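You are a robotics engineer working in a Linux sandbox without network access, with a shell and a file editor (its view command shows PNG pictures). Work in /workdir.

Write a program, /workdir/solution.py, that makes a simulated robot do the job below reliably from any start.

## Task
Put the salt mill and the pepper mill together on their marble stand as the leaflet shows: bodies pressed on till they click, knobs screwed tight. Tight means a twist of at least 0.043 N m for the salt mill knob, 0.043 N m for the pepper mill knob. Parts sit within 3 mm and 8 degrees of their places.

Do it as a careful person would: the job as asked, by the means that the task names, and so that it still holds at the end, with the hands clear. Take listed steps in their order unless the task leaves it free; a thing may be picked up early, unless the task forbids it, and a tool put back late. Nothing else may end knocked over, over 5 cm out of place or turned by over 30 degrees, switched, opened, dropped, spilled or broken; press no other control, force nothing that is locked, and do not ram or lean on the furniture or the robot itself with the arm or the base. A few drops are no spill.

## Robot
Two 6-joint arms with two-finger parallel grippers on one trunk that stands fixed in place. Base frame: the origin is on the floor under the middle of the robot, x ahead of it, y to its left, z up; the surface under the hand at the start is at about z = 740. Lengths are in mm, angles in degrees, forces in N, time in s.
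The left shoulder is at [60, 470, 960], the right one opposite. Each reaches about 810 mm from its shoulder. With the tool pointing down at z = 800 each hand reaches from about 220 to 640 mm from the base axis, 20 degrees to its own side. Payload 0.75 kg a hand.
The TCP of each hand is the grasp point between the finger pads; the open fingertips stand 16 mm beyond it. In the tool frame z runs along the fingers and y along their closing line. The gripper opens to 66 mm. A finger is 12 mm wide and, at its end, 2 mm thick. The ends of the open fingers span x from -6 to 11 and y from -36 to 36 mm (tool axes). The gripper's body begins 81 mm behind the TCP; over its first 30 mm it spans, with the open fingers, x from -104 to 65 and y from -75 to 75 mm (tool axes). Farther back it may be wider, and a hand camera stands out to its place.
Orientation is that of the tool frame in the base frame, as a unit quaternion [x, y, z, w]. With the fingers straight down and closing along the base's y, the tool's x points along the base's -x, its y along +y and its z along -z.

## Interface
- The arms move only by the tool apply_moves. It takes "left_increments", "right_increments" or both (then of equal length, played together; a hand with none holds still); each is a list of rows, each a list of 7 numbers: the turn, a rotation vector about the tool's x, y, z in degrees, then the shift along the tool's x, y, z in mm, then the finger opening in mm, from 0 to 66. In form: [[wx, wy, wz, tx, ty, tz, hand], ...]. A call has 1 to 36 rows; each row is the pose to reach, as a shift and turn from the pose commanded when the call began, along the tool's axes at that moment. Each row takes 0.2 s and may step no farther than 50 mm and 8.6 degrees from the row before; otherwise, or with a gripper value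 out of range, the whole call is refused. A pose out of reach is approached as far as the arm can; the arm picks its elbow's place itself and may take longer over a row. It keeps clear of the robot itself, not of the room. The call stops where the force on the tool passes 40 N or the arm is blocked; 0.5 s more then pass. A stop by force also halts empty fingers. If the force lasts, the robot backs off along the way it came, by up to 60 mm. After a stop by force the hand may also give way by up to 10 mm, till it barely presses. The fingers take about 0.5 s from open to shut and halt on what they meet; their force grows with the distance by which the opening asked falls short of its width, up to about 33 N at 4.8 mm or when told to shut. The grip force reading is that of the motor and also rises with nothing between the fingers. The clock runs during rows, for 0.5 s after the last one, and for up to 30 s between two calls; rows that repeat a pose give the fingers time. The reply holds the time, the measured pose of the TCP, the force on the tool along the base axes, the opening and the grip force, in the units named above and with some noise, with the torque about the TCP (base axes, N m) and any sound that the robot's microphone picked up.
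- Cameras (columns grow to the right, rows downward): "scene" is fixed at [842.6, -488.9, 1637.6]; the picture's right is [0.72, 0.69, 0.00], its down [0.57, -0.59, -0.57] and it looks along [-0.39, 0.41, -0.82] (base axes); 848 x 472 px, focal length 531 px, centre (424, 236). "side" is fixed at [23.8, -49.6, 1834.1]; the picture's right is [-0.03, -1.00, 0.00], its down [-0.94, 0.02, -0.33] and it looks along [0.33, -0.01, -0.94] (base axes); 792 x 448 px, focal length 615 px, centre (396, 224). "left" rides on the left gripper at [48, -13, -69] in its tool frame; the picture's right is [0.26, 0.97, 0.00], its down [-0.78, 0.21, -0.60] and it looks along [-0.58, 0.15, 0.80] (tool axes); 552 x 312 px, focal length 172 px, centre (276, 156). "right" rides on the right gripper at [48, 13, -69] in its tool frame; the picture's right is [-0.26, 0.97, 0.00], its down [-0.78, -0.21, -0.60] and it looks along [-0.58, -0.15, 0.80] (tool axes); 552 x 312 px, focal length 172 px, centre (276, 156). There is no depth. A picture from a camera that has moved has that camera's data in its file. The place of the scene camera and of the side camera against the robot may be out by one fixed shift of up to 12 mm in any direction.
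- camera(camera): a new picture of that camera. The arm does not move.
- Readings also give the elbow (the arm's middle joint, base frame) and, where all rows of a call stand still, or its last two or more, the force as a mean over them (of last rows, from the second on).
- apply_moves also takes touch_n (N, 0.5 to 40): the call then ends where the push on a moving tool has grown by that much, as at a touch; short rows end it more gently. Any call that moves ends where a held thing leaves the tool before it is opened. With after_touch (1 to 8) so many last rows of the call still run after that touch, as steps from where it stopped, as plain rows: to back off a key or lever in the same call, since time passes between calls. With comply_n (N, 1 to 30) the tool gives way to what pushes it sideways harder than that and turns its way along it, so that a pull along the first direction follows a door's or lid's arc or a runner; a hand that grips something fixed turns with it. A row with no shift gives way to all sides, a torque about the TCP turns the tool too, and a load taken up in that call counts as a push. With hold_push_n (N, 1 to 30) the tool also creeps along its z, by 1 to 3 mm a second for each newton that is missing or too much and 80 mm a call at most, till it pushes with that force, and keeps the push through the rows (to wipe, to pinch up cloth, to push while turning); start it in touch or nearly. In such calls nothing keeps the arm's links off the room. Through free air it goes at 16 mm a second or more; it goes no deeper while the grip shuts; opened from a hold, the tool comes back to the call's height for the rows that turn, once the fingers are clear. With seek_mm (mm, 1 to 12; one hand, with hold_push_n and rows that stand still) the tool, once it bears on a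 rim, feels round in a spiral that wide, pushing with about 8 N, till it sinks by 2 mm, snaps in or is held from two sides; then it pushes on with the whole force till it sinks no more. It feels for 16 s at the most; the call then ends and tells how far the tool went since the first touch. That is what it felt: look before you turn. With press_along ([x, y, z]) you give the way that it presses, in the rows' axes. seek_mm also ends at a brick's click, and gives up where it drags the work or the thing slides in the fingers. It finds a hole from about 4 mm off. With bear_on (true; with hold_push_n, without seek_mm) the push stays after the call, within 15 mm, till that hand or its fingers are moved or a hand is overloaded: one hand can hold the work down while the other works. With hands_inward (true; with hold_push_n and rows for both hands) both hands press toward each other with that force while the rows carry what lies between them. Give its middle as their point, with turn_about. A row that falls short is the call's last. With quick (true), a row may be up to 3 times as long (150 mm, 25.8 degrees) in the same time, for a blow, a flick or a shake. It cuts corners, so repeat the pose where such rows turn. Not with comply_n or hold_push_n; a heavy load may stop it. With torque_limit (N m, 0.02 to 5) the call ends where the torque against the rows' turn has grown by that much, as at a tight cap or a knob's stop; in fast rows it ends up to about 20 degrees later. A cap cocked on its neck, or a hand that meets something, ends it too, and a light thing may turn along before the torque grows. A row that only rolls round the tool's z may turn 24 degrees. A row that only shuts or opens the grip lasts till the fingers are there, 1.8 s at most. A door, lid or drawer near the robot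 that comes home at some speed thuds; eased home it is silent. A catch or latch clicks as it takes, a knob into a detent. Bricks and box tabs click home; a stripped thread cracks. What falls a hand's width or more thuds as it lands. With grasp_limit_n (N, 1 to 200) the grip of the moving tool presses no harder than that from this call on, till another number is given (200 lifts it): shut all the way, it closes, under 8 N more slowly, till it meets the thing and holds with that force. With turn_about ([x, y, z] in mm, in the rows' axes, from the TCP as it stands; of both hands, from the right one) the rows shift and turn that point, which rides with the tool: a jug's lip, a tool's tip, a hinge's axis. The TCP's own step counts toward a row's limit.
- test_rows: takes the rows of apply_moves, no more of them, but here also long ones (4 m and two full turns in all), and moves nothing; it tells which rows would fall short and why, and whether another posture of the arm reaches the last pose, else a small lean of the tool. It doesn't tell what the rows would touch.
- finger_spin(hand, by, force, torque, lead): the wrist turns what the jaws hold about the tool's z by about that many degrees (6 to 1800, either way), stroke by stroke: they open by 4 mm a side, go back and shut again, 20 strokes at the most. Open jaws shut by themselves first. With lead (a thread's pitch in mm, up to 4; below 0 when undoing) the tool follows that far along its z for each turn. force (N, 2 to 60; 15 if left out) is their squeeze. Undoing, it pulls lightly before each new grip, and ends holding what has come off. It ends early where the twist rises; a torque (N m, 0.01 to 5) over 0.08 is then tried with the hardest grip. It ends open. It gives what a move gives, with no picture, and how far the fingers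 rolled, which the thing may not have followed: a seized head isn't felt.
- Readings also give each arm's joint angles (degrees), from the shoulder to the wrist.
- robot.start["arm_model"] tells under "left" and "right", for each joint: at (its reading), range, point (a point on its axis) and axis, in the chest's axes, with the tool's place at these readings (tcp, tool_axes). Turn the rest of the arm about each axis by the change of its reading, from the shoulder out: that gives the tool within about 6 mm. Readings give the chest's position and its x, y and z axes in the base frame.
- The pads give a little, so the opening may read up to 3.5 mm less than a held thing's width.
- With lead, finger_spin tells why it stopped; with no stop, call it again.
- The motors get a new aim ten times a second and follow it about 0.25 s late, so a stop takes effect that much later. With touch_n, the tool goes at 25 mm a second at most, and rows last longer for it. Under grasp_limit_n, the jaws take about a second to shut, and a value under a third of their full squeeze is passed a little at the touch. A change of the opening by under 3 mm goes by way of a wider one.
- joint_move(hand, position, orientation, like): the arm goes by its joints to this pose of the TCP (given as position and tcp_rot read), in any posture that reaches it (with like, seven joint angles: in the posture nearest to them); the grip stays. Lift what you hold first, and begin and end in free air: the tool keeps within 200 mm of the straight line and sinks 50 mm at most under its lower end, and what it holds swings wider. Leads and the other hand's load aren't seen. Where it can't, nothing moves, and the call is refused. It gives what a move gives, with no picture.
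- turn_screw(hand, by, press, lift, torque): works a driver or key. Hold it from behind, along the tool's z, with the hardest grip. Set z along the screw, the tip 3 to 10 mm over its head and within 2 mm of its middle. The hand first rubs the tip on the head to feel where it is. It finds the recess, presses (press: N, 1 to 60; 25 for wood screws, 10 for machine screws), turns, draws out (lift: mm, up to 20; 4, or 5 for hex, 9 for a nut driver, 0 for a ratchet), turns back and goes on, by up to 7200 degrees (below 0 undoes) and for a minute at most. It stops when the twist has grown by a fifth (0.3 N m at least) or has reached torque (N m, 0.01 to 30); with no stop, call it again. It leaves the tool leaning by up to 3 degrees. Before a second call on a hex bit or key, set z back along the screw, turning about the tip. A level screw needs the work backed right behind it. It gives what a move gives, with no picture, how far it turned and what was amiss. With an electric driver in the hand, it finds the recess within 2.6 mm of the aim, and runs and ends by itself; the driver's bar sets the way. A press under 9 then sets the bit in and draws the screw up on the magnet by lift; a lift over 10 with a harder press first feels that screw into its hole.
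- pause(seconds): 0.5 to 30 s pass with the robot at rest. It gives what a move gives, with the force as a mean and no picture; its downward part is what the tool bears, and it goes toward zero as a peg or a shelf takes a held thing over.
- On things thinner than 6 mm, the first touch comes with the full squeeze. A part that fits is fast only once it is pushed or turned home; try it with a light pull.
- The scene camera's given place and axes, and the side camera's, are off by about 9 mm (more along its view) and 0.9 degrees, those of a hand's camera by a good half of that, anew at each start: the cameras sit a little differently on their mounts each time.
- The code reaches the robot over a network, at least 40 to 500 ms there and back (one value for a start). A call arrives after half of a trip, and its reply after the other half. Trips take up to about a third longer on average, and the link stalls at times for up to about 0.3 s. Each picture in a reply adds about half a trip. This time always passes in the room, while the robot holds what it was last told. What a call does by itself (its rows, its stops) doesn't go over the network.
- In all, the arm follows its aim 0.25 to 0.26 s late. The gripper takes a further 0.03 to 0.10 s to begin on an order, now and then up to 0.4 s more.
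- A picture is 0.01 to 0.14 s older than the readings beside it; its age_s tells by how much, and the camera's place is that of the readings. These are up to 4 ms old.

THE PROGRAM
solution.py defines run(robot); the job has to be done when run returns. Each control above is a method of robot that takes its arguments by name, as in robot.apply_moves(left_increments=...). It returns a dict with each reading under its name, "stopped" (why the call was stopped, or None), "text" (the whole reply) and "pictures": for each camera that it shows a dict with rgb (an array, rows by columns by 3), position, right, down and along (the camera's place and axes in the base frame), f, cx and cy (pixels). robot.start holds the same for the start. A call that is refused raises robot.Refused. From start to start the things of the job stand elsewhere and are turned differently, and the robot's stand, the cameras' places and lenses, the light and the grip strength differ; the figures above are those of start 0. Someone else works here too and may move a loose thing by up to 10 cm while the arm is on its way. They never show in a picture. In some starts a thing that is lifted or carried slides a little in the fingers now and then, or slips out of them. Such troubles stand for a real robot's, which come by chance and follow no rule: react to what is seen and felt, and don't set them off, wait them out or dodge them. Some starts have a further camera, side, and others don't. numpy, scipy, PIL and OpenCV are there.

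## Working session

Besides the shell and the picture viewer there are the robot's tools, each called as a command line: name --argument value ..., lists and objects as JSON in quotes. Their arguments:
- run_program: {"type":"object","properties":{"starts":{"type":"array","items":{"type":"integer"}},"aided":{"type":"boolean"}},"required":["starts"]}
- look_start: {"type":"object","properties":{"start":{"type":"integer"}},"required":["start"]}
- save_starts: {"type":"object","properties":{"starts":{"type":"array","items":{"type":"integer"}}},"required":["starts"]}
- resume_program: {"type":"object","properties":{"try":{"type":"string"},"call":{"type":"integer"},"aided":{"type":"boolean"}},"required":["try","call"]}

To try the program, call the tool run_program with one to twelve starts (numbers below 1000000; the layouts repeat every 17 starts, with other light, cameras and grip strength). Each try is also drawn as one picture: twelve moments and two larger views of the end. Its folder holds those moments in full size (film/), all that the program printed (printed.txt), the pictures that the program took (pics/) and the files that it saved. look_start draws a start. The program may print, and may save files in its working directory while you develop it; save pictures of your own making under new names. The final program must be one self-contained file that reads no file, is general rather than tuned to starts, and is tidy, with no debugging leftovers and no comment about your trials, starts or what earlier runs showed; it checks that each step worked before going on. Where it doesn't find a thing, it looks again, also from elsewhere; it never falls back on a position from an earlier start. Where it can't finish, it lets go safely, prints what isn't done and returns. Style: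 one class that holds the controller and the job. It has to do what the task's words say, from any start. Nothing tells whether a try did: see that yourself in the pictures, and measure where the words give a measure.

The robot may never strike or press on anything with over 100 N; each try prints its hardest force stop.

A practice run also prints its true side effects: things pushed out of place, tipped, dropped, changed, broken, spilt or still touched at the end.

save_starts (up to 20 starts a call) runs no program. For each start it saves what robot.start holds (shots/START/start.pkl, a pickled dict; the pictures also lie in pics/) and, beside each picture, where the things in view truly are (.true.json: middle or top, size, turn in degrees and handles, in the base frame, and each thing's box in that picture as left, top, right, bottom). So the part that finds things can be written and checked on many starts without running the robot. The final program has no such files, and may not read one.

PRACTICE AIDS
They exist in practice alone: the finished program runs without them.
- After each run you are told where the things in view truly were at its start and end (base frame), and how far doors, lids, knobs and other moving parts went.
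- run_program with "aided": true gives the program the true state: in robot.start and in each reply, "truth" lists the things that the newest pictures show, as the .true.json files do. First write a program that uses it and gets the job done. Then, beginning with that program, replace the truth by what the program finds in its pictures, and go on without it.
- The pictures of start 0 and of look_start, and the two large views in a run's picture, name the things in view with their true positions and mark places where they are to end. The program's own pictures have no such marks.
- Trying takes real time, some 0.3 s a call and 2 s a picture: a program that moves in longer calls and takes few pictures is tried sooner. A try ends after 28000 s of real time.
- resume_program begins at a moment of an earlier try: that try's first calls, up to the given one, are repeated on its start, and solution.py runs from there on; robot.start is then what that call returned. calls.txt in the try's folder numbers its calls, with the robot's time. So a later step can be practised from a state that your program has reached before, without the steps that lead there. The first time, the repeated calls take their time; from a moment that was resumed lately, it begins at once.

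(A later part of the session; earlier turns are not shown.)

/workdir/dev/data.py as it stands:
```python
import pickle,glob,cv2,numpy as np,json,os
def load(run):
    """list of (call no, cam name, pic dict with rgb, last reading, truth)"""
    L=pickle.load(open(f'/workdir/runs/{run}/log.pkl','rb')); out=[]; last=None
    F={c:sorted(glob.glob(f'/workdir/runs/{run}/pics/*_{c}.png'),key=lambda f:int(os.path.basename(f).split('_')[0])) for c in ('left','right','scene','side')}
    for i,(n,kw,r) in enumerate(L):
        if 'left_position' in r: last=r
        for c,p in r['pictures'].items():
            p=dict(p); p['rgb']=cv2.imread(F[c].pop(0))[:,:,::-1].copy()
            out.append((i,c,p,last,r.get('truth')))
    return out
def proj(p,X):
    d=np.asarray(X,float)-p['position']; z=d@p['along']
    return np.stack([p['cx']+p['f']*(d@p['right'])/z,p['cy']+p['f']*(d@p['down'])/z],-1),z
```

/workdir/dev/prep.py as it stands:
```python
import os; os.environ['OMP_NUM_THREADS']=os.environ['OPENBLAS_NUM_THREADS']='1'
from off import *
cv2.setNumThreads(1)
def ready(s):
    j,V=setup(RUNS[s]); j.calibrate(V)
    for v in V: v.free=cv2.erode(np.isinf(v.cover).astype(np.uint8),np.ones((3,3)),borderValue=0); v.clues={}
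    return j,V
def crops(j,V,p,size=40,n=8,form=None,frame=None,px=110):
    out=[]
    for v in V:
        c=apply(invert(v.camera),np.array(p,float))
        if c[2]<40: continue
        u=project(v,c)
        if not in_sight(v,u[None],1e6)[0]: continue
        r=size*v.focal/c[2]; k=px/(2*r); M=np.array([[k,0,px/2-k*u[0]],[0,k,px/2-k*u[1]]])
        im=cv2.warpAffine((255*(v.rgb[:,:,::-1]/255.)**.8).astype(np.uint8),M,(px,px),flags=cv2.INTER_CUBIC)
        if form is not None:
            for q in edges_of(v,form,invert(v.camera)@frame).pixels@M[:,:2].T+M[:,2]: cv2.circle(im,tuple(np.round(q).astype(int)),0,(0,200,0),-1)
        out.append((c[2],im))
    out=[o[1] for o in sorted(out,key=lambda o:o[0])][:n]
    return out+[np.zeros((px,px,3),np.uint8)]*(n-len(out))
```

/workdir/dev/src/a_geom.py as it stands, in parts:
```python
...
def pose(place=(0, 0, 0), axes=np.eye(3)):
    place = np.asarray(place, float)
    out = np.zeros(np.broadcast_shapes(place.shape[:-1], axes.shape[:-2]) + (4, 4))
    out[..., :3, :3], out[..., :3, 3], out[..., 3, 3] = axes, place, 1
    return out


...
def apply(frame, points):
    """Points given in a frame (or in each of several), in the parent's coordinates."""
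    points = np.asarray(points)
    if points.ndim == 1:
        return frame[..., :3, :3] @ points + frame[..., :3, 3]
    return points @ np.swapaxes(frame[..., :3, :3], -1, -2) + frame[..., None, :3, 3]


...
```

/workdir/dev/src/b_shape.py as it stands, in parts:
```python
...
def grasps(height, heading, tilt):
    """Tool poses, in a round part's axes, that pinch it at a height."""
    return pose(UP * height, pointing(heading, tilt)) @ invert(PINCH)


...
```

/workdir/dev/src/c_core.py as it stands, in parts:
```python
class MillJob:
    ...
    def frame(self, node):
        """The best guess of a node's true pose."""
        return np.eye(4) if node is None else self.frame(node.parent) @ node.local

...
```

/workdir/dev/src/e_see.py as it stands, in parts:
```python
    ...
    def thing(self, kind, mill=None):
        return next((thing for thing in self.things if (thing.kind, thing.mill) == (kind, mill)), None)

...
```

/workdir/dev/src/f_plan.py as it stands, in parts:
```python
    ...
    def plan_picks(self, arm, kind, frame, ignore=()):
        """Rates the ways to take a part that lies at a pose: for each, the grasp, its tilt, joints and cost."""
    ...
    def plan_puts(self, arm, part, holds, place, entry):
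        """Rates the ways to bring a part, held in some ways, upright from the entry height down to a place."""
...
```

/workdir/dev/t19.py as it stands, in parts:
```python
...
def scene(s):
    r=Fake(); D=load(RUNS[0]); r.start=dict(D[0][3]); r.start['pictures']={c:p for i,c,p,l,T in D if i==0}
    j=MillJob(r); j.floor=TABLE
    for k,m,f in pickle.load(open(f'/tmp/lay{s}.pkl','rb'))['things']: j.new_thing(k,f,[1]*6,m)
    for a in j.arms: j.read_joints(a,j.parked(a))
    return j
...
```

```bash
cd /workdir/dev; cat src/e_see.py
```

```text
    # ------------------------------------------------------------ seeing

    def picture(self, arm):
        picture = self.robot.camera(camera=arm.side)["pictures"][arm.side]
        read = camera_pose(picture) @ invert(arm.mount)
        self.read_joints(arm, solve(arm.side, read, np.sign(arm.joints[4]))[0])
        view = new_view(picture["rgb"], float(picture["f"]), np.float32([picture["cx"], picture["cy"]]) - 0.5,
                        arm=arm, joints=arm.joints, width=arm.width)
        self.cover(view, self.arms)
        return view

    def cover(self, view, arms):
        """Notes where grippers stand in a picture, and how far off."""
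        view.camera = self.frame(view.arm.camera)
        view.cover[:] = np.inf
        for arm in arms:
            own = arm is view.arm
            pieces = [finger for piece in FINGER for finger in both_fingers(piece, view.width if own else arm.width)]
            for piece in pieces + ([] if own else PALM):
                points = apply(invert(view.camera) @ self.frame(arm.tool), piece)
                if points[:, 2].min() > 5 or own:
                    hull = cv2.convexHull(np.round(project(view, points) * 4).astype(np.int32))
                    layer = cv2.fillConvexPoly(np.zeros(view.cover.shape, np.uint8), hull, 1, shift=2)
                    layer = cv2.polylines(layer, [hull], True, 1, 4, shift=2) > 0
                    view.cover[layer] = np.minimum(view.cover[layer], 0 if own else points[:, 2].mean())

    def visible(self, view, form, local, but=None):
        """The edges of a shape that no gripper and no known thing hides."""
        edges = edges_of(view, form, local)
        depth = apply(local, form.middle)[2] if form.box is None else edges.points[:, 2]
        edges = keep(edges, in_sight(view, edges.pixels, depth) & (edges.points[:, 2] > 20))
        back, sight = invert(self.frame(view.arm.camera)), apply(local, form.middle)
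        for other in self.things:
            if other is not but and other.form.solids and len(edges.own):
                place = back @ self.frame(other)
                middle = apply(place, other.form.middle)
                apart = np.arccos(np.clip(unit(middle) @ unit(sight), -1, 1))
                if apart < 1.3 * (other.form.size / norm(middle) + form.size / norm(sight)):
                    eye, points = invert(place)[:3, 3], apply(invert(place), edges.points)
                    hidden = [blocks(solid, eye - at, points - at) for at, solid in other.form.solids]
                    edges = keep(edges, ~np.any(hidden, 0))
        return edges

    def track(self, view, node, form=None, steps=None, least=0.3):
        """Fits a node's edges to a picture and, if they match, takes that in.

        With steps, an image in which the shape is brighter than its ground, the first search uses that.
        Gives the match, from 0 to 1, or None if too little of the node is in sight.
        """
        form = form or node.form
        local, slope = self.relation(node, view.arm.camera)
        middle = apply(local, form.middle)
        if middle[2] < 30 or np.any(np.abs(middle[:2]) > middle[2] * view.centre / view.focal + 2 * form.size):
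            return None
        edges = self.visible(view, form, local, node)
        if len(edges.own) < 10:
            return None
        spread = slope @ self.cov @ slope.T
        view = coil_view(view, middle[2]) if form.coiled else view
        if steps is None:
            field, codes = view.field, doubled(edges.across)
        else:
            field = np.dstack([cv2.Sobel(steps, cv2.CV_32F, 1, 0), cv2.Sobel(steps, cv2.CV_32F, 0, 1)])
            codes = -edges.across
        field = field * (view.cover > middle[2])[..., None]
        step = best_step(view, field, edges.points, codes, point_rates(edges, local), spread, self.random)
        for window in (2.5, 1.5):
            edges = self.visible(view, form, local @ twist(step), node)
            if len(edges.own) < 10:
                return None
            rates = pixel_rates(view, edges.points, point_rates(edges, local @ twist(step)))
            rates = (edges.across[..., None] * rates).sum(1)
            offsets, weights = find_edges(view, edges, window)
            offsets += rates @ step
            for width in (0.6 * window, 0.4 * window, 0.4 * window):
                trust = weights / (1 + ((offsets - rates @ step) / width) ** 2) ** 2
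                information, pull = weigh_edges(rates, edges.across, offsets, trust)
                step = spread @ np.linalg.solve(np.eye(6) + information @ spread, pull)
        match = trust.mean()
        if match > least:
            self.absorb(slope, information, pull)
        return match

    # ------------------------------------------------------------ calibrating

    def new_thing(self, kind, frame, spread, mill=None):
        """Adds a thing, or puts back one that was lost, with all that stands on it."""
        thing = next((lost for lost in self.lost if (lost.kind, lost.mill) == (kind, mill)), None)
        if thing:
            self.reset(thing, None, frame, spread)
        else:
            thing = self.new_node(kind, None, frame, spread, form=SHAPES[kind], mill=mill)
        thing.fitted = False
        self.things += [thing] + [other for other in self.lost if other.parent is thing]
        self.lost = [other for other in self.lost if other is not thing and other.parent is not thing]
        return thing

    def lose(self, thing):
        """Notes that a thing is no longer where it was."""
        self.attach(thing, None)
        self.lost += [other for other in self.things if other is thing or other.parent is thing]
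        self.things = [other for other in self.things if other is not thing and other.parent is not thing]

    def all_of(self, kind):
        return [thing for thing in self.things if thing.kind == kind]

    def revisit(self, views):
        """Goes through earlier pictures, each with its arm as it was then."""
        now = [arm.joints for arm in self.arms]
        for view in views:
            self.read_joints(view.arm, view.joints)
            yield view
            view.camera = self.frame(view.arm.camera)
        for arm, joints in zip(self.arms, now):
            self.read_joints(arm, joints)

    def find_fingers(self, arm, views):
        """Places a camera on its hand by the fingers, which stay dark where the rest changes."""
        brightest = np.sort([view.rgb for view in views], 0)[-3:].mean(0)
        view = new_view(brightest, views[0].focal, views[0].centre, arm=arm)
        view.noise = views[0].noise
        if (self.track(view, arm.tool, finger_shape(views[0].width), -view.image[..., 0], 0.5) or 0) < 0.5:
            raise RuntimeError(f"the {arm.side} camera does not show its fingers as expected")

    def on_plane(self, view, height, step):
        """Where a level grid over the work area lies in a picture, and which of its points are seen."""
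        x, y = np.meshgrid(*(np.arange(low, high, step) for low, high in AREA), indexing="ij")
        points = apply(invert(view.camera), np.c_[x.ravel(), y.ravel(), np.full(x.size, height)]).reshape(*x.shape, 3)
        pixels = project(view, points)
        return pixels, in_sight(view, pixels, points[..., 2]) & (points[..., 2] > 20) & (norm(points) < 520)

    def find_boards(self, views):
        """The two boards are the large patches that are redder than the table and as bright."""
        votes, counts = 0, 0.5
        for view in views:
            pixels, seen = self.on_plane(view, BOARD_TOP, 4)
            light, red = np.moveaxis(lookup(view.image, pixels)[..., :2], -1, 0)
            bright = seen & (light > np.percentile(light[seen], 75) - 0.45)
            view.wood = np.clip(view.image[..., 1] - np.percentile(red[bright], 15), 0.04, 0.16)
            votes, counts = votes + (bright & (lookup(view.wood, pixels) > 0.1)), counts + seen
        wood = cv2.morphologyEx((votes / counts > 0.4).astype(np.uint8), cv2.MORPH_OPEN, np.ones((7, 7)))
        for contour in cv2.findContours(wood, cv2.RETR_EXTERNAL, cv2.CHAIN_APPROX_NONE)[0]:
            corners = cv2.boxPoints(cv2.minAreaRect(contour))[:, ::-1] * 4 + AREA[:, 0]
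            short, long = sorted(np.diff(corners[:3], axis=0), key=norm)
            if abs(norm(long) - 270) < 55 and abs(norm(short) - 240) < 55:
                frame = pose([*corners.mean(0), BOARD_TOP], about(2, np.arctan2(long[1], long[0]) / RAD))
                self.new_thing("board", frame, [15, 15, 0.2, 0.1, 0.1, 6])

    def calibrate(self, views):
        """Learns the arms' and cameras' errors from the fingers and the boards."""
        for arm in self.arms:
            self.find_fingers(arm, [view for view in views if view.arm is arm])
        for view in self.revisit(views):
            self.cover(view, [view.arm])
        self.find_boards(views)
        if not self.all_of("board"):
            raise RuntimeError("the boards are not in sight")
        pairs = [(view, board) for view in views for board in self.all_of("board")]
        pairs.sort(key=lambda pair: -len(self.visible(pair[0], pair[1].form, invert(pair[0].camera) @ pair[1].local).own))
        for _ in range(2):
            for view, (_, board) in zip(self.revisit([view for view, _ in pairs]), pairs):
                self.track(view, board, steps=view.wood, least=0.35)

    # ------------------------------------------------------------ finding

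    def clearance_from(self, thing, points):
        """Distance of points from a thing's box or bounding cylinder; below 0 inside it."""
        own, form = apply(invert(self.frame(thing)), points), thing.form
        if form.box is None:
            out = np.stack([norm(own[..., :2]) - np.interp(own[..., 2], *form.girth),
                            np.abs(own[..., 2] - form.height / 2) - form.height / 2], -1)
        else:
            out = np.abs(own - form.box.mean(0)) - (form.box[1] - form.box[0]) / 2
        return norm(np.maximum(out, 0)) + np.minimum(out.max(-1), 0)

    def ground(self, places):
        """Height of the surface at some places, and how far each is from a step in it."""
        height, margin = np.full(len(places), TABLE), np.full(len(places), 99.0)
        for slab in self.all_of("board") + self.all_of("stand"):
            frame = self.frame(slab)
            out = (np.abs((places[:, :2] - frame[:2, 3]) @ frame[:2, :2]) - slab.form.box[1, :2]).max(1)
            height[out < 0], margin = frame[2, 3], np.minimum(margin, np.abs(out))
        return height, margin

    def resting(self, form, places, tilts):
        """Poses of a part with its middle over some places, tilted about level axes, on what lies there."""
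        tilts = np.where(np.abs(norm(tilts)[:, None] - 90) < 30, unit(tilts) * form.lying, tilts)
        axes = turn(np.c_[tilts, np.zeros(len(tilts))])
        sine, cosine = norm(axes[:, :2, 2]), axes[:, 2, 2]
        corners = form.solids[0][1].corners
        lowest = (cosine[:, None] * corners[:, 1] - sine[:, None] * corners[:, 0]).min(1)
        origins = places - axes[:, :2, 2] * form.height / 2
        foot = origins + np.where((sine < 0.9)[:, None], unit(axes[:, :2, 2]) * form.radius * (sine > 0.1)[:, None],
                                  places - origins)
        return pose(np.c_[origins, self.ground(foot)[0] - lowest], axes)

    def explain(self, views, things):
        """Takes known things out of the pictures, so that the search for others ignores them."""
        for view in views:
            for thing in things:
                local = invert(view.camera) @ self.frame(thing)
                for corners in thing.form.hulls:
                    points = apply(local, corners)
                    if points[:, 2].min() > 10:
                        hull = cv2.convexHull(np.round(project(view, points) * 4).astype(np.int32))
                        cv2.fillConvexPoly(view.free, hull, 0, shift=2)
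                        cv2.polylines(view.free, [hull], True, 0, 3, shift=2)
            view.clues = {}

    def unexplained(self, views):
        """A 2 mm map of how far each place is from edges that run every way, as those of a part do."""
        total, count = 0, 0.5
        for view in views:
            field = view.field * view.free[..., None]
            mixed = cv2.GaussianBlur(norm(field), (0, 0), 2.5) - norm(cv2.GaussianBlur(field, (0, 0), 2.5))
            pixels, seen = self.on_plane(view, BOARD_TOP + 4, 2)
            free = lookup(view.free, pixels) * seen
            total, count = total + lookup(mixed, pixels) * free, count + free
        return 2 * cv2.distanceTransform((total / count < 0.05).astype(np.uint8), cv2.DIST_L2, 3)

    def match(self, views, form, frames, blur):
        """How well a shape's edges show in the nearest pictures, at poses close to one another."""
        total, count = 0, 25 / (1 + blur) + np.zeros(len(frames))
        typical = frames[norm(frames[:, :3, 3] - frames[:, :3, 3].mean(0)).argmin()]
        backs = invert(np.array([view.camera for view in views]))
        middles, used = apply(backs @ typical, form.middle), 0
        limits = middles[:, 2:] * views[0].centre / views[0].focal + form.size + 20
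        facing = (middles[:, 2] > 50) & (np.abs(middles[:, :2]) < limits).all(1) & (norm(middles) < 480 + form.size)
        for i in np.flatnonzero(facing)[np.argsort(norm(middles[facing]))]:
            view = views[i]
            if used > 5 and form.box is None:
                break
            if blur not in view.clues:
                clues = np.dstack([view.field * view.free[..., None], view.free, view.free]).astype(np.float32)
                view.clues[blur] = cv2.GaussianBlur(clues, (0, 0), blur) if blur else clues
            edges = edges_of(view, form, backs[i] @ typical, 2.5 + 2 * blur)
            rows = (backs[i, :3] @ frames).astype(np.float32).reshape(-1, 4)
            points = (rows[:, :3] @ edges.own.T.astype(np.float32) + rows[:, 3:]).reshape(len(frames), 3, -1)
            values = lookup(view.clues[blur], project(view, points.swapaxes(1, 2)))
            codes = doubled(edges.across).astype(np.float32)
            total += values[..., 0] @ codes[:, 0] + values[..., 1] @ codes[:, 1]
            count += values[..., 2].sum(1)
            used += values[..., 2].mean() ** 3
        return total / count

    def polish(self, views, kind, frames_of, guess, spread, blurs):
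        """Improves the numbers that give a pose by trying others around them."""
        for blur in blurs:
            tries = guess + np.r_[0 * guess[None], self.random.standard_normal((100, len(guess))) * spread]
            frames = frames_of(tries)
            match = self.match(views, SHAPES[kind], frames, blur)
            guess, spread = tries[match.argmax()], spread * 0.6
        return Record(kind=kind, frame=frames[match.argmax()], match=match.max())

    def candidates(self, views, kind, distance, tilts, rest=None):
        """The best poses of a round shape among the places that are still unexplained."""
        def frames_of(tries):
            if rest is not None:
                return pose(np.c_[tries[:, :2], np.full(len(tries), rest)])
            return self.resting(form, tries[:, :2], tries[:, 2:])

        form = SHAPES[kind]
        step = float(np.clip(form.size / 6, 2.5, 5)) if rest is None else 3.0
        places = np.stack(grid(*(np.arange(low, high - 2, step) for low, high in AREA)), 1)
        cells = ((places - AREA[:, 0]) / 2).astype(int)
        places = places[distance[cells[:, 0], cells[:, 1]] < 0.55 * form.size]
        tiles = np.unique(places // 100, axis=0, return_inverse=True)[1].ravel()
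        rows, found = [np.zeros((0, 5))], []
        for tile in np.unique(tiles):
            for tilt in tilts:
                here = places[tiles == tile]
                if 5 < norm(tilt) < 70:
                    here = here[self.ground(here)[1] < form.radius + 2]
                if len(here):
                    guesses = np.c_[here, np.tile(tilt, (len(here), 1))]
                    rows.append(np.c_[guesses, self.match(views, form, frames_of(guesses), 1 if step < 4 else 2)])
        rows = np.concatenate(rows)
        for low, high in ((0, 5), (5, 70), (70, 181)):
            alike = rows[(norm(rows[:, 2:4]) >= low) & (norm(rows[:, 2:4]) < high)]
            for _ in range(14):
                if len(alike) and alike[:, 4].max() > 0.07:
                    guess = alike[alike[:, 4].argmax(), :4]
                    alike = alike[norm(alike[:, :2] - guess[:2]) > 0.8 * form.size]
                    spread = np.array([0.6 * step] * 2 + [8.0 * (low > 0)] * 2)
                    found.append(self.polish(views, kind, frames_of, guess, spread, (1, 1, 1, 0, 0)))
        return found

    def tone(self, views, frame, radius, height):
        """Mean brightness and colour, against the table's, on a circle round the z of a pose."""
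        circle = about(2, np.arange(0, 360, 15))[:, :, 0] * radius + UP * height
        values = []
        for view in views:
            points = apply(invert(view.camera) @ frame, circle)
            pixels = project(view, points)
            seen = (lookup(view.free, pixels[None])[0] > 0) & (points[:, 2] > 50) & (norm(points) < 480)
            values += list(lookup(view.image, pixels[None])[0][seen] - view.table)
        return np.mean(values or [np.zeros(3)], 0)

    def leaflet_candidates(self, views):
        def frames_of(tries):
            return pose(np.c_[tries[:, :2], np.full(len(tries), TABLE + 1.5)],
                        about(2, tries[:, 2]) @ about(1, LEAFLET_LEAN))

        form, found = SHAPES["leaflet"], []
        for heading in range(-12, 13, 4):
            tries = np.stack(grid(np.arange(480.0, 780, 5), np.arange(-240, 240, 6), [heading]), 1)
            guess = tries[self.match(views, form, frames_of(tries), 2).argmax()]
            found.append(self.polish(views, "leaflet", frames_of, guess, np.array([4, 4, 2.0]), (2, 1, 1, 0)))
        return found

    def stand_candidates(self, views, distance):
        """Poses of the stand from pairs of seats, of which that of the salt mill is the brighter."""
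        def frames_of(tries):
            return pose(np.c_[tries[:, :2], np.full(len(tries), STAND_TOP)], about(2, tries[:, 2]))

        seat, found = SHAPES["seat"], []
        seats = self.candidates(views, "seat", distance, STANDING[:1], STAND_TOP)
        for first in sorted(seats, key=lambda fit: -fit.match)[:5]:
            others = first.frame @ pose(about(2, np.arange(0, 360, 0.5)) @ (SEATS["pepper"] - SEATS["salt"]))
            pair = [first.frame, others[self.match(views, seat, others, 1).argmax()]]
            pepper, salt = (frame[:3, 3] for frame in sorted(pair, key=lambda at: self.tone(views, at, 29.4, 5)[0]))
            heading = np.arctan2(*(pepper - salt)[1::-1]) / RAD
            guess = np.r_[(salt - about(2, heading) @ SEATS["salt"])[:2], heading]
            found.append(self.polish(views, "stand", frames_of, guess, np.ones(3), (1, 0, 0)))
        return found

    def thing(self, kind, mill=None):
        return next((thing for thing in self.things if (thing.kind, thing.mill) == (kind, mill)), None)

    def missing(self):
        """Kind and mill of each thing whose place is not known."""
        wanted = [("leaflet", None), ("stand", None)] + [(kind, mill) for kind in TONES for mill in SEATS]
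        riding = [(thing.kind, thing.mill) for thing in self.lost if thing.parent]
        return [name for name in wanted if not self.thing(*name) and name not in riding]

    def merit(self, views, fit, mill):
        """How likely a fit is to be that mill's part, by its edges, its colour and how it lies."""
        if mill is None:
            return fit.match - 0.35
        circle, *tones = TONES[fit.kind]
        light, yellow = self.tone(views, fit.frame, *circle)[[0, 2]] - tones[list(SEATS).index(mill)]
        own_side = 1e-5 * fit.frame[1, 3] * (1 if mill == "salt" else -1)
        return (fit.match - (0.17 if fit.kind == "spring" else 0.25) - 0.04 * (lean(fit.frame) > 1) + own_side
                - max(abs(light) - 0.27, 0) - 2 * max(abs(yellow) - 0.11, 0))

    def choose(self, views, fits):
        """Adds, for the missing things, the fits that are best together and do not overlap."""
        options = [(self.merit(views, fit, mill), fit, mill) for fit in fits
                   for kind, mill in self.missing() if kind == fit.kind]
        options = [option for option in options if option[0] > 0]
        if not options:
            return []
        merits, fits, mills = zip(*options)
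        axes = np.array([apply(fit.frame, np.outer([0.4, 1, 1.6], SHAPES[fit.kind].middle)) for fit in fits])
        radii = np.array([getattr(SHAPES[fit.kind], "radius", 0) for fit in fits])
        gaps = norm(axes[:, None, :, None] - axes[None, :, None]).min((2, 3))
        rivals = np.eye(len(fits))[np.argwhere(np.triu(gaps < 0.8 * (radii[:, None] + radii), 1))].sum(1)
        namesakes = [[(fit.kind, mill) == name for fit, mill in zip(fits, mills)] for name in self.missing()]
        chosen = milp(-np.array(merits), integrality=1, constraints=LinearConstraint(np.r_[rivals, namesakes], ub=1)).x
        added, known = [], len(self.things)
        for i in np.flatnonzero(chosen > 0.5):
            loose = lean(fits[i].frame) > 1 or fits[i].kind == "shaft"
            spread = [2, 2, 0.3 + loose, 0.2 + 3 * loose, 0.2 + 3 * loose, 1]
            added.append(self.new_thing(fits[i].kind, fits[i].frame, spread, mills[i]))
            added[-1].merit = merits[i]
        self.explain(views, self.things[known:])
        return added

    def find_things(self, views):
        """Searches the pictures for all that is missing, then fits the new things to them."""
        for view in views:
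            view.free = cv2.erode(np.isinf(view.cover).astype(np.uint8), np.ones((3, 3)), borderValue=0)
            pixels, seen = self.on_plane(view, TABLE, 10)
            bare = lookup(view.image, pixels)[seen]
            bare = bare[bare[:, 0] > np.percentile(bare[:, 0], 75) - 0.45]
            view.table = np.median(bare[bare[:, 1] < np.percentile(bare[:, 1], 10) + 0.06], 0)
        self.explain(views, [thing for thing in self.things if thing.kind != "board"])
        known, kinds = len(self.things), {kind for kind, _ in self.missing()}
        if "leaflet" in kinds:
            self.choose(views, self.leaflet_candidates(views))
        if "stand" in kinds:
            self.choose(views, self.stand_candidates(views, self.unexplained(views)))
        if "shaft" in kinds:
            fits = self.candidates(views, "shaft", self.unexplained(views), STANDING[:1], BOARD_TOP + 2)
            for shaft in self.choose(views, [fit for fit in fits if fit.match > 0.33]):
                if not self.thing("socket", shaft.mill):
                    socket = self.new_thing("socket", shifted(shaft.local, -2 * UP), [1, 1, 0.3, 0, 0, 0], shaft.mill)
                    self.explain(views, [socket])
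        distance, fits = self.unexplained(views), []
        for kind, tilts in REST_TILTS.items():
            if kind in dict(self.missing()):
                shown = [coil_view(view, 250) for view in views] if SHAPES[kind].coiled else views
                fits += self.candidates(shown, kind, distance, tilts)
        self.choose(views, fits)
        for view in self.revisit(views):
            for thing in self.things[known:]:
                if thing.kind != "socket" and not thing.parent:
                    self.track(view, thing)
        return [thing for thing in self.things[known:] if thing.kind in PARTS and not thing.parent]
```

```bash
cd /workdir/dev; cat src/f_plan.py; cat t19.py; cat wrap.py; cat /workdir/solution.py
```

```text
    # ------------------------------------------------------------ planning

    def other(self, arm):
        return self.arms[arm is self.arms[0]]

    def skin(self, arm, joints, opening, load=None):
        """Points on the hand and its load, then along the forearm, and the room that each needs."""
        points, room = hand_skin(2 * round(opening / 2))
        if load:
            points = np.r_[points, apply(load.local, load.form.skin)]
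            room = np.r_[room, np.zeros(len(load.form.skin))]
        links = chain(arm.side, joints + arm.offsets)
        shares = np.linspace(0, 1, 11)[:, None]
        forearm = links.wrist[:, None] + shares * (links.elbow - links.wrist)[:, None]
        points = np.concatenate([apply(links.tool @ arm.tool.local, points), forearm], 1)
        return points, np.r_[room, np.full(len(shares), LINK_RADIUS)]

    def gap_to_arm(self, points, room, arm, postures):
        """How near some sets of points come to an arm in any of some postures."""
        theirs, needed = self.skin(arm, np.array(postures), arm.opening, arm.held)
        gaps = np.full(points.shape[:2], 99.0)
        for part, radius in ((needed < LINK_RADIUS, 5), (needed == LINK_RADIUS, LINK_RADIUS)):
            cloud = theirs[:, part].reshape(-1, 3)
            near = ((points > cloud.min(0) - 130) & (points < cloud.max(0) + 130)).all(2)
            distance = cKDTree(cloud).query(points[near], distance_upper_bound=radius + 80)[0]
            gaps[near] = np.minimum(gaps[near], distance - radius)
        return (gaps - room).min(1)

    def gaps(self, arm, joints, opening, load=None, ignore=(), others=None):
        """How near the arm comes, in each posture, to the table, the robot and each thing."""
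        points, room = self.skin(arm, joints, opening, load)
        other = self.other(arm)
        trunk = np.maximum(points[..., 0] - 180, points[..., 2] - 845)
        pedestal = np.maximum(norm(points[..., :2] - SHOULDERS[arm.side][:2]) - 100, points[..., 2] - 1010)
        gaps = [(points[..., 2] - self.floor - room).min(1),
                (np.minimum(trunk, pedestal) - room)[:, room < LINK_RADIUS].min(1),
                self.gap_to_arm(points, room, other, [other.joints] if others is None else others)]
        low = points[..., 2] - room < ABOVE_ALL + 110
        index, near, needed = np.nonzero(low)[0], points[low], np.broadcast_to(room, low.shape)[low]
        for thing in self.things:
            if not any(thing is skipped for skipped in (arm.held, *ignore)):
                corners = apply(self.frame(thing), thing.form.bounds)
                close = np.ones(len(near), bool)
                for axis in range(3):
                    close &= np.abs(near[:, axis] - corners[:, axis].mean()) < np.ptp(corners[:, axis]) / 2 + 30 + needed
                gaps.append(np.full(len(joints), 99.0))
                np.minimum.at(gaps[-1], index[close], self.clearance_from(thing, near[close]) - needed[close])
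        return np.minimum(np.stack(gaps, 1), 30)

    def rate(self, arm, paths, bends, opening, wanted=8.0, **options):
        """The joints along each of some paths of the tool, and what each path costs in strain and risk."""
        joints, strains = self.joints_for(arm, paths, bends[:, None])
        cost = strains.max(1)
        cost[np.abs(np.diff(joints, axis=1)).max((1, 2), initial=0) > 50] = np.inf
        for step in range(paths.shape[1]):
            able = np.flatnonzero(np.isfinite(cost))
            if len(able):
                gaps = self.gaps(arm, joints[able, step], opening, **options)
                risk = (np.maximum(1 - gaps / wanted, 0) ** 2).sum(1)
                cost[able] += np.where(gaps.min(1) > wanted / 2 - 4.5, 4 * risk / paths.shape[1] ** 0.5, np.inf)
        return joints, cost

    def routes(self, arm, goal):
        """Ways to a posture, as lists of postures: the direct one, raised ones, and then random ones."""
        start, lift = arm.joints, np.array([0, -1, 0, 0, 0, 0])
        yield [goal]
        for height in (6, 12, 20, 30):
            yield [(start + goal) / 2 + 1.5 * height * lift, goal]
            yield [start + height * lift, goal]
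            yield [goal + height * lift, goal]
            yield [start + height * lift, goal + height * lift, goal]
        for _ in range(40):
            ends = np.array([start, goal]) + self.random.uniform(5, 50, (2, 1)) * [0, -1, 0.6, 0, 0, 0]
            yield [*(ends + self.random.normal(0, [10, 0, 12, 10, 12, 10], (2, 6))), goal]

    def travel(self, arm, goal):
        """Goes to a posture by a way that keeps clear of everything."""
        best = (-np.inf, None)
        ends = self.gaps(arm, np.array([arm.joints, goal]), arm.opening, arm.held).min(1)
        for stops in self.routes(arm, goal):
            stops = np.clip(stops, JOINT_LOW + 3, JOINT_HIGH - 3)
            stops[:-1, 4] = np.copysign(np.maximum(np.abs(stops[:-1, 4]), 15), stops[:-1, 4])
            corners = np.r_[[arm.joints], stops]
            path = np.concatenate([np.linspace(a, b, int(norm((b - a) / [1.5, 1.5, 2, 5, 5, 8])) + 2)
                                   for a, b in zip(corners, corners[1:])])
            places = chain(arm.side, path).tool[:, :3, 3]
            needed = (ends[:, None] + 0.3 * norm(places - places[[0, -1], None])).min(0).clip(max=28)
            spare = (self.gaps(arm, path, arm.opening, arm.held).min(1) - needed).min()
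            if spare > best[0]:
                best = (spare, stops)
            if spare > -3:
                break
        if best[0] < -18:
            raise RuntimeError(f"the {arm.side} arm has no free way")
        for joints in best[1]:
            self.swing(arm, joints)

    def plan_picks(self, arm, kind, frame, ignore=()):
        """Rates the ways to take a part that lies at a pose: for each, the grasp, its tilt, joints and cost."""
        heading, tilt, bend = grid(np.arange(0, 360, 15), GRASP_TILTS, (1, -1))
        holds = grasps(PARTS[kind].hold, heading, tilt)
        tools = squared(frame) @ holds
        paths = np.stack([backed(tools, STANDOFF), backed(tools, STANDOFF / 2), backed(tools, 15), tools,
                          shifted(tools, UP * self.lift_for(frame))], 1)
        joints, cost = self.rate(arm, paths, bend, opening_for(kind), ignore=ignore)
        cost += (np.minimum(np.abs(tilt - 25), np.abs(tilt + 25) + 15) / 30) ** 2 + 8 * tools[:, 2, 1] ** 2
        return Record(arm=arm, tools=tools, tilt=tilt, joints=joints[:, 0], cost=cost)

    def lift_for(self, frame):
        """How far to raise a part that lies at a pose, so that it comes free."""
        on_mill = any(thing.kind == "shaft" and thing.fitted and norm((self.frame(thing) - frame)[:2, 3]) < 12
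                      for thing in self.things)
        return max(60, (STAND_TOP + PARTS["top"].mouth + HOVER - frame[2, 3]) * on_mill)

    def plan_puts(self, arm, part, holds, place, entry):
        """Rates the ways to bring a part, held in some ways, upright from the entry height down to a place."""
        heading, which, bend = grid(np.arange(0, 360, 10), np.arange(len(holds)), (1, -1))
        tools = pose(place, about(2, heading)) @ holds[which]
        rise = entry + HOVER - place[2]
        paths = np.stack([shifted(tools, UP * height) for height in np.linspace(rise, 0, int(rise / 40) + 2)]
                         + [shifted(backed(tools, way), UP * 4) for way in (30, 70)], 1)
        joints, cost = self.rate(arm, paths, bend, opening_for(part.kind), ignore=[part])
        return Record(which=which, joints=joints, cost=cost)

    def plan_transfer(self, part, frame, place, entry):
        """The best grasp with which one arm can take a part from a pose to a place, or None."""
        best, ignore = Record(cost=np.inf), [part] * (norm(self.frame(part)[:3, 3] - frame[:3, 3]) > 1)
        for arm in self.arms:
            picks = self.plan_picks(arm, part.kind, frame, ignore)
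            tilts = np.unique(picks.tilt[np.isfinite(picks.cost)])
            if len(tilts):
                puts = self.plan_puts(arm, part, grasps(PARTS[part.kind].hold, 0, tilts), place, entry)
                for which, tilt in enumerate(tilts):
                    costs = np.where(picks.tilt == tilt, picks.cost, np.inf) + 1.5 * puts.cost[puts.which == which].min()
                    i = costs.argmin()
                    if costs[i] < best.cost:
                        best = Record(arm=arm, tool=picks.tools[i], joints=picks.joints[i], cost=costs[i])
        return best if np.isfinite(best.cost) else None

    def plan_relay(self, part, place, entry):
        """A free spot to stand a part on, and a grasp that gets it there, from where it can go on to a place."""
        spots = np.stack(grid(np.arange(300.0, 520, 20), np.arange(-400, 401, 20)), 1)
        height, margin = self.ground(spots)
        spots = np.c_[spots, height]
        room = np.min([self.clearance_from(thing, spots + 10 * UP) for thing in self.things
                       if thing is not part and thing.kind != "board"], 0)
        merit = np.minimum(room, 90) - 0.1 * np.abs(spots[:, 1]) - 0.1 * np.abs(spots[:, 0] - 380)
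        merit[(room < part.form.radius + 25) | (margin < part.form.radius + 3)] = -np.inf
        for _ in range(8):
            spot = spots[merit.argmax()]
            if np.isfinite(merit.max()) and self.plan_transfer(part, pose(spot), place, entry):
                plan = self.plan_transfer(part, self.frame(part), spot, spot[2])
                if plan:
                    return plan, spot
            merit[norm(spots - spot) < 70] = -np.inf
        raise RuntimeError(f"there is no way to bring the {part.kind} to its place")

    def plan_view(self, arm, point, distance, slant, apart_from=None, others=None):
        """A posture in which an arm's camera has a clear sight of a point, at about a slant from the vertical."""
        heading, tilt, bend = grid(np.arange(0, 360, 15), np.arange(-75, 76, 15), (1, -1))
        tools = backed(pose(point, pointing(heading, tilt)), distance)
        joints, cost = self.rate(arm, tools[:, None], bend, 66, 25.0, others=others)
        eyes = apply(tools, arm.camera.local[:3, 3])
        sights = unit(eyes - point)
        rays = point + sights[:, None] * np.arange(36, distance + 50, 8)[:, None]
        other = self.other(arm)
        hidden = [self.gap_to_arm(rays, 0, other, [other.joints] if others is None else others)]
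        hidden += [self.clearance_from(thing, rays).min(1) for thing in self.things
                   if thing.form.box is None and thing.kind != "shaft" and norm((self.frame(thing)[:3, 3] - point)[:2]) > 30]
        cost += np.clip(12 - np.min(hidden, 0), 0, 15) / 3 + ((np.arccos(sights[:, 2]) / RAD - slant) / 22) ** 2
        if apart_from is not None:
            cost += 3 * (unit(sights[:, :2]) @ unit((apart_from - point)[:2])) ** 2
        return joints[cost.argmin(), 0] if np.isfinite(cost.min()) else None

    def plan_screwing(self, axis):
        """Which hand holds a mill's top and how, and over which poses the other can turn its knob."""
        best = Record(cost=np.inf)
        for holder in self.arms:
            turner = self.other(holder)
            heading, tilt, bend = grid(np.arange(0, 360, 5), (-90, -80, 60, 70, 80, 90), (1, -1))
            tools = pose(axis + UP * PARTS["top"].rest) @ grasps(PARTS["top"].hold - 1, heading, tilt)
            paths = np.stack([backed(tools, way) for way in (70, 35, 0)], 1)
            holds, hold_cost = self.rate(holder, paths, bend, 66, others=[self.parked(turner)])
            tilt, bend, heading = grid(np.arange(-60, 76, 7.5), (1, -1), np.arange(180, -180, -7.5))
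            turns = pose(axis + UP * KNOB_TIGHT) @ grasps(PARTS["knob"].hold + 1, heading, tilt)
            paths = np.stack([backed(turns, 50), turns], 1)
            joints, free_cost = self.rate(turner, paths, bend, opening_for("knob"), others=[self.parked(holder)])
            able = np.flatnonzero(np.isfinite(free_cost))
            points, room = self.skin(turner, joints[able, 1], opening_for("knob"))
            for _ in range(8):
                i, cost = hold_cost.argmin(), free_cost.copy()
                if not np.isfinite(hold_cost[i]) or not len(able):
                    break
                gaps = self.gap_to_arm(points, room, holder, [holds[i, 2]])
                cost[able] += np.where(gaps > 3, np.maximum(1 - gaps / 15, 0) ** 2, np.inf)
                runs = np.arange(len(cost)).reshape(-1, 48)
                for steps in range(3, 19):
                    run = np.lib.stride_tricks.sliding_window_view(np.c_[runs, runs[:, :steps]], steps + 1, 1).reshape(-1, steps + 1)
                    total = hold_cost[i] + cost[run].max(1) + 50 / steps
                    total[np.abs(np.diff(joints[run, 1], axis=1)).max((1, 2)) > 20] = np.inf
                    if total.min() < best.cost:
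                        stroke = run[total.argmin()]
                        best = Record(cost=total.min(), holder=holder, hold=tools[i], hold_joints=holds[i, 0],
                                      turner=turner, turns=turns[stroke], turn_joints=joints[stroke[0], 0])
                hold_cost[norm(turn_of(tools[:, :3, :3] @ tools[i, :3, :3].T)) < 14] = np.inf
        if not np.isfinite(best.cost):
            raise RuntimeError("the hands cannot reach top and knob together")
        return best

    def parked(self, arm):
        """The posture in which an arm is out of the way."""
        return self.joints_for(arm, pose(SHOULDERS[arm.side] + [210, 0, 80], pointing(0, 0)), 1)[0]
from prep import *
def scene(s):
    r=Fake(); D=load(RUNS[0]); r.start=dict(D[0][3]); r.start['pictures']={c:p for i,c,p,l,T in D if i==0}
    j=MillJob(r); j.floor=TABLE
    for k,m,f in pickle.load(open(f'/tmp/lay{s}.pkl','rb'))['things']: j.new_thing(k,f,[1]*6,m)
    for a in j.arms: j.read_joints(a,j.parked(a))
    return j
def dry(j,show=print):
    st=j.thing('stand'); out=''
    for k,P in PARTS.items():
        for m in SEATS:
            t=j.thing(k,m); ax=apply(j.frame(st),SEATS[m]); place=ax+UP*(P.rest+P.drop)
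            pl=j.plan_transfer(t,j.frame(t),place,ax[2]+P.mouth)
            if not pl:
                try: pl,spot=j.plan_relay(t,place,ax[2]+P.mouth); out+=' RELAY'
                except RuntimeError: out+=' FAIL'
            if pl: out+=' %s%s:%s%d/%.0f'%(m[0].upper(),k[:2],pl.arm.side[0],np.degrees(np.arccos(-(invert(j.frame(t))@pl.tool)[2,2]))+.5,pl.cost)
            t.local=pose(ax+UP*P.rest); t.fitted=True
            if k=='knob':
                try: b=j.plan_screwing(ax); out+=' [turn %s t%d %d° hold t%d c%.0f]'%(b.turner.side[0],180.5-lean(b.turns[0]),7.5*(len(b.turns)-1),180.5-lean(b.hold),b.cost)
                except RuntimeError: out+=' SCREWFAIL'
    return out
if __name__=='__main__':
  for s in map(int,sys.argv[1:]):
    t=time.time(); o=dry(scene(s)); print(s,'%.0fs'%(time.time()-t),o,flush=True)
import pickle,time,numpy as np
np.set_printoptions(precision=2,suppress=True,linewidth=200)
class Tap:
    """records calls for offline study"""
    def __init__(s,robot):
        s.r=robot; s.start=robot.start; s.Refused=robot.Refused; s.truth=robot.start.get('truth'); s.n=0
        s.log=[('start',{},s.strip(robot.start))]; s.extra=None
    def strip(s,r):
        d={k:v for k,v in r.items() if k not in('pictures','text')}
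        d['pictures']={c:{k:v for k,v in p.items() if k!='rgb'} for c,p in r['pictures'].items()}
        return d
    def __getattr__(s,name):
        def f(**kw):
            r=getattr(s.r,name)(**kw); s.n+=1
            s.log.append((name,kw,s.strip(r)))
            if 'truth' in r: s.truth=r['truth']
            return r
        return f
    def save(s): pickle.dump(s.log,open('log.pkl','wb'))
import sys; sys.path.insert(0,'/workdir/dev')
exec(''.join(open(f'/workdir/dev/src/{n}.py').read() for n in ('a_geom','c_core','d_move')))
from wrap import *
POSES=[(270,440,0,-20),(340,470,30,-15),(440,450,-10,-15),(500,400,-35,-5),(490,190,-15,0),(420,70,-45,5),(370,160,15,-10),(290,100,-40,-10),(260,200,-5,-25),(340,300,-65,-15)]
def run(robot):
    robot=Tap(robot); j=MillJob(robot); lag=[]
    def go(a,x,y,az,tl,z=965):
        s=1 if a.side=='left' else -1; q0=a.joints
        j.swing(a,j.joints_for(a,pose([x,s*y,z],pointing(s*az,tl)),1)); lag.append((a.side,'swing',q0,a.joints,a.aim))
    try:
        for a in j.arms: go(a,260,470,0,0,1000)
        for a in j.arms:
            for i,p in enumerate(POSES):
                go(a,*p); robot.camera(camera=a.side)
                if i==8:
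                    for g in (10,): j.grip(a,g); robot.camera(camera=a.side)
                    j.grip(a,66)
                    for d in ([0,0,40],[15,10,-25],[-8,-5,-8],[3,2,-3]):
                        q0=a.joints; G=shifted(j.frame(a.tool),d); j.glide(a,G); lag.append((a.side,'glide',q0,a.joints,a.aim,j.frame(a.tool)[:3,3]-G[:3,3]))
            go(a,260,470,0,0,1000)
    finally:
        robot.save(); pickle.dump(lag,open('lag.pkl','wb'))
```

```bash
cd /workdir/dev; sed -i 's/\[part\] \* (norm(self.frame(part)\[:3, 3\] - frame\[:3, 3\]) > 1)/[part] * int(norm(self.frame(part)[:3, 3] - frame[:3, 3]) > 1)/' src/f_plan.py; cat off.py prep.py t10.py; OMP_NUM_THREADS=1 timeout 550 python t19.py 0 3 8
```

```text
import glob,pickle,sys,time
exec(compile(''.join(open(f).read() for f in sorted(glob.glob('/workdir/dev/src/*.py'))),'mill','exec'))
from data import load
from view import sheet
import lay
np.set_printoptions(precision=2,suppress=True,linewidth=200)
RUNS={s:f'028_start{s+17}' if s<9 else f'029_start{s+17}' for s in range(17)}
class Fake:
    def camera(s,camera): return {'pictures':{camera:s.p}}
def setup(run,cls=None):
    D=load(run); r=Fake(); r.start=dict(D[0][3]); r.start['pictures']={c:p for i,c,p,l,T in D if i==0}
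    j=(cls or MillJob)(r); views=[]; TT={}
    for i,c,p,l,T in D:
        for t in T or []: TT[t['name'],tuple(t['centre'])]=t
        if i==0 or l[c+'_grip_width']<60: continue
        j.read(l); r.p=p; views.append(j.picture(j.arms[c=='right']))
    j.truth=list(TT.values()); return j,views
def draw(j,v,things=None,scale=1.5,cam=None):
    im=cv2.resize((255*(v.rgb[:,:,::-1]/255.)**.7).astype(np.uint8),None,fx=scale,fy=scale,interpolation=cv2.INTER_CUBIC)
    for t in things or j.things:
        loc=invert(v.camera if cam is None else cam)@j.frame(t)
        if apply(loc,t.form.middle)[2]<20: continue
        e=edges_of(v,t.form,loc); e=keep(e,in_sight(v,e.pixels,apply(loc,t.form.middle)[2])) if cam is None else j.visible(v,t.form,loc,t)
        for u in e.pixels: cv2.circle(im,tuple(np.round(((u+.5)*scale-.5)*8).astype(int)),6,(0,255,0),-1,cv2.LINE_AA,3)
    return im
import os; os.environ['OMP_NUM_THREADS']=os.environ['OPENBLAS_NUM_THREADS']='1'
from off import *
cv2.setNumThreads(1)
def ready(s):
    j,V=setup(RUNS[s]); j.calibrate(V)
    for v in V: v.free=cv2.erode(np.isinf(v.cover).astype(np.uint8),np.ones((3,3)),borderValue=0); v.clues={}
    return j,V
def crops(j,V,p,size=40,n=8,form=None,frame=None,px=110):
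    out=[]
    for v in V:
        c=apply(invert(v.camera),np.array(p,float))
        if c[2]<40: continue
        u=project(v,c)
        if not in_sight(v,u[None],1e6)[0]: continue
        r=size*v.focal/c[2]; k=px/(2*r); M=np.array([[k,0,px/2-k*u[0]],[0,k,px/2-k*u[1]]])
        im=cv2.warpAffine((255*(v.rgb[:,:,::-1]/255.)**.8).astype(np.uint8),M,(px,px),flags=cv2.INTER_CUBIC)
        if form is not None:
            for q in edges_of(v,form,invert(v.camera)@frame).pixels@M[:,:2].T+M[:,2]: cv2.circle(im,tuple(np.round(q).astype(int)),0,(0,200,0),-1)
        out.append((c[2],im))
    out=[o[1] for o in sorted(out,key=lambda o:o[0])][:n]
    return out+[np.zeros((px,px,3),np.uint8)]*(n-len(out))
import os; os.environ['OMP_NUM_THREADS']=os.environ['OPENBLAS_NUM_THREADS']='1'
from off import *
cv2.setNumThreads(1)
for s in map(int,sys.argv[1:]):
    j,V=setup(RUNS[s]); t=time.time(); j.calibrate(V); j.find_things(V); txt=''; bad=0
    for th in j.things:
        if th.kind in('board','leaflet','socket'): continue
        m=apply(j.frame(th),th.form.middle); c=[t for t in j.truth if th.kind in t['name']]; n=min(c,key=lambda t:norm(t['centre'][:2]-m[:2])); d=norm((n['centre']-m)[:2])
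        wrong=(th.mill and th.kind not in('bush','spring') and th.mill not in n['name']) or d>10 or abs(lean(j.frame(th))-n['tilt'])>6
        if th.kind=='knob' and th.mill=='pepper' and 'salt' in n['name'] and d>15: wrong=False
        txt+=' %s%s%.2f'%((th.mill or '-')[0].upper(),th.kind[:3],th.merit)+('!(%.0f,t%.0f/%d)'%(d,lean(j.frame(th)),n['tilt']) if wrong else '')
    print(s,'%.0fs'%(time.time()-t),len(j.things),txt,flush=True)
    j.robot=None; pickle.dump(dict(things=[(t.kind,t.mill,j.frame(t)) for t in j.things]),open(f'/tmp/lay{s}.pkl','wb'))
0 76s  Sfo:l35/1 Pfo:r25/1 Ssh:l35/0 Psh:r25/0 Sri:r50/4 Pri:r45/2 Ssp:l40/1 Psp:r35/2 Sbo:l45/1 Pbo:r45/1 Sbu:l40/3 Pbu:r25/2 Sto:l40/0 Pto:r30/0 Skn:l40/2 [turn r t8 135° hold t90 c4] Pkn:r25/1 [turn r t30 82° hold t80 c7]
3 127s  Sfo:l35/2 Pfo:r15/0 Ssh:l35/0 Psh:r25/0 Sri:l45/3 RELAY Pri:r35/5 Ssp:l40/2 RELAY Psp:r0/3 Sbo:l50/2 FAIL Sbu:l40/3 Pbu:l25/2 Sto:l40/1 Pto:r25/0 FAIL [turn r t23 127° hold t90 c5] Pkn:r15/1 [turn r t8 135° hold t80 c4]
8 72s  Sfo:l15/0 Pfo:r35/2 Ssh:l25/0 Psh:r40/1 Sri:l45/2 Pri:l45/3 Ssp:l40/1 Psp:r40/3 Sbo:l25/0 Pbo:r50/2 Sbu:l25/1 Pbu:r45/3 Sto:l25/0 Pto:r45/1 Skn:l25/1 SCREWFAIL Pkn:l35/2 [turn l t30 75° hold t90 c7]
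```

```bash
cd /workdir/dev; (OMP_NUM_THREADS=1 python t19.py 1 2 4 5 6 7 9 > /tmp/p1.txt 2>&1 &) ; (OMP_NUM_THREADS=1 python t19.py 10 11 12 13 14 15 16 > /tmp/p2.txt 2>&1 &) ; cat > t20.py <<'E'
from t19 import *
import sys
s=int(sys.argv[1]); j=scene(s)
for t in j.things: print(t.kind,t.mill,j.frame(t)[:3,3].round(0),j.frame(t)[:3,2].round(2))
E
python t20.py 3; grep -n "heard" -r exp* *.py 2>/dev/null | head -5; ls
```

```text
board None [453. 220. 752.] [-0.  0.  1.]
board None [ 452. -311.  752.] [ 0. -0.  1.]
leaflet None [626.  -7. 745.] [ 0.49 -0.02  0.87]
stand None [404. -59. 757.] [-0.    0.01  1.  ]
shaft pepper [ 535. -313.  754.] [0.01 0.   1.  ]
shaft salt [536. 222. 754.] [-0.   -0.01  1.  ]
socket pepper [ 535. -312.  752.] [0. 0. 1.]
socket salt [535. 220. 752.] [0. 0. 1.]
foot pepper [ 357. -197.  752.] [-0.    0.01  1.  ]
foot salt [531.  44. 740.] [ 0. -0.  1.]
top pepper [ 402. -346.  753.] [0. 0. 1.]
top salt [320. 378. 741.] [0. 0. 1.]
bush salt [408. 265. 752.] [0. 0. 1.]
bush pepper [410.  39. 739.] [0. 0. 1.]
body pepper [ 600. -454.  767.] [ 0.93 -0.35 -0.03]
body salt [555. 396. 767.] [-0.1   1.   -0.02]
knob pepper [ 632. -351.  740.] [ 0. -0.  1.]
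knob salt [534. -52. 741.] [-0. -0.  1.]
ring pepper [ 315. -355.  739.] [0. 0. 1.]
ring salt [636. 267. 740.] [-0. -0.  1.]
spring salt [308.  42. 740.] [-0. -0.  1.]
spring pepper [ 543. -173.  740.] [ 0. -0.  1.]
exp.py:82:            print('   sink',np.round(P-np.r_[xy[:2],0],1),'lag %.1f'%lag,s.last[h+'_wrist_force'],t and (t['centre'],t['tilt']),s.last.get('heard',''))
exp.py:121:            if i%3==0 or lag>5: print('   sl',np.round(P2-np.r_[xy[:2],0],1),'lag %.1f'%lag,s.last[h+'_wrist_force'][2],t and (t['centre'],t['tilt']),sh and sh['tilt'],s.last.get('heard',''))
exp.py:82:            print('   sink',np.round(P-np.r_[xy[:2],0],1),'lag %.1f'%lag,s.last[h+'_wrist_force'],t and (t['centre'],t['tilt']),s.last.get('heard',''))
exp.py:121:            if i%3==0 or lag>5: print('   sl',np.round(P2-np.r_[xy[:2],0],1),'lag %.1f'%lag,s.last[h+'_wrist_force'][2],t and (t['centre'],t['tilt']),sh and sh['tilt'],s.last.get('heard',''))
__pycache__
ba.pkl
ba.py
base.py
cal.pkl
crops.py
crops2.py
data.py
em.py
exp.py
fing.pkl
fing.py
fing2.pkl
kid.py
lay.py
off.py
ov.py
pnp.py
prep.py
sid.py
src
t10.py
t11.py
t12.py
t13.py
t14.py
t15.py
t16.py
t17.py
t18.py
t19.py
t20.py
t3.py
t4.py
t5.py
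t6.py
t7.py
t8.py
t9.py
t_fing.py
t_fing2.py
t_kin.py
tr.py
view.py
vis0.py
wrap.py
```

```bash
cd /workdir; python - <<'E'
import pickle,glob
seen=set()
for f in sorted(glob.glob('runs/*/log.pkl')):
    try: L=pickle.load(open(f,'rb'))
    except Exception as e: continue
    for n,kw,r in L:
        h=r.get('heard')
        if h is not None and repr(h) not in seen: seen.add(repr(h)); print(f,n,repr(h))
        s=r.get('stopped')
        if s and s[:30] not in seen: seen.add(s[:30]); print('STOP',f,n,repr(s))
E
ls shots 2>/dev/null | head -30; ls looks 2>/dev/null | head
```

```text
runs/017_start0/log.pkl apply_moves 'thud'
STOP runs/017_start0/log.pkl apply_moves 'stopped in row 1 (right hand): the force on the tool passed its limit at 40 N (the readings are from after the stop); the commanded pose is now the measured one'
runs/018_start0/log.pkl apply_moves 'snap'
runs/020_start0/log.pkl apply_moves 'pop'
STOP runs/026_start0/log.pkl apply_moves 'stopped in row 8 (right hand): the torque grew by the amount asked; the commanded pose is now the measured one'
STOP runs/026_start0/log.pkl apply_moves 'stopped in row 11 (right hand): the torque grew by the amount asked; the commanded pose is now the measured one'
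STOP runs/026_start0/log.pkl apply_moves 'stopped in row 13 (right hand): the torque grew by the amount asked; the commanded pose is now the measured one'
STOP runs/026_start0/log.pkl apply_moves 'stopped in row 9 (right hand): the torque grew by the amount asked; the commanded pose is now the measured one'
0
1
10
11
12
13
14
15
16
2
3
4
5
6
7
8
9
```

```bash
cd /workdir/dev; cat > t21.py <<'E'
from t19 import *
import sys
s=int(sys.argv[1]); j=scene(s); K,M=sys.argv[2:4]
st=j.thing('stand'); done=False
for k,P in PARTS.items():
    for m in SEATS:
        t=j.thing(k,m); ax=apply(j.frame(st),SEATS[m]); place=ax+UP*(P.rest+P.drop)
        if (k,m)==(K,M): done=True; break
        t.local=pose(ax+UP*P.rest); t.fitted=True
    if done: break
print('axis',ax,'other',[apply(j.frame(st),v) for v in SEATS.values()])
for a in j.arms:
    pk=j.plan_picks(a,K,j.frame(t)); pu=j.plan_puts(a,t,grasps(P.hold,0,GRASP_TILTS),place,ax[2]+P.mouth)
    print(a.side,'pick',[(int(x),round(pk.cost[pk.tilt==x].min(),1)) for x in GRASP_TILTS if np.isfinite(pk.cost[pk.tilt==x].min())])
    print(a.side,'put',[(int(x),round(pu.cost[pu.which==i].min(),1)) for i,x in enumerate(GRASP_TILTS) if np.isfinite(pu.cost[pu.which==i].min())])
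E
OMP_NUM_THREADS=1 python t21.py 3 knob salt | sed 's/np.float64//g'; cat /tmp/p1.txt /tmp/p2.txt
```

```text
axis [455.92 -67.3  757.46] other [array([455.92, -67.3 , 757.46]), array([351.98, -63.76, 757.27])]
left pick []
left put [(-55, (0.3)), (-45, (0.1)), (-35, (0.7)), (30, (2.4)), (35, (0.7)), (40, (0.1)), (45, (0.1)), (50, (0.2)), (55, (0.3)), (65, (0.5)), (75, (0.6))]
right pick []
right put [(-55, (0.3)), (-45, (0.2)), (-35, (0.0)), (-25, (0.0)), (-10, (0.5)), (15, (0.0)), (25, (0.0)), (30, (0.0)), (35, (0.0)), (40, (0.1)), (45, (0.2)), (50, (0.3)), (55, (0.3)), (65, (0.4)), (75, (0.5))]
1 76s  Sfo:r15/1 Pfo:r35/2 Ssh:l30/0 Psh:r30/2 Sri:l45/3 RELAY Pri:r25/2 Ssp:l35/1 Psp:r50/5 Sbo:r40/1 Pbo:r65/4 Sbu:r25/1 Pbu:r40/2 Sto:l35/0 Pto:r45/1 Skn:l35/1 [turn r t30 82° hold t90 c7] Pkn:r40/2 [turn l t45 75° hold t80 c8]
```

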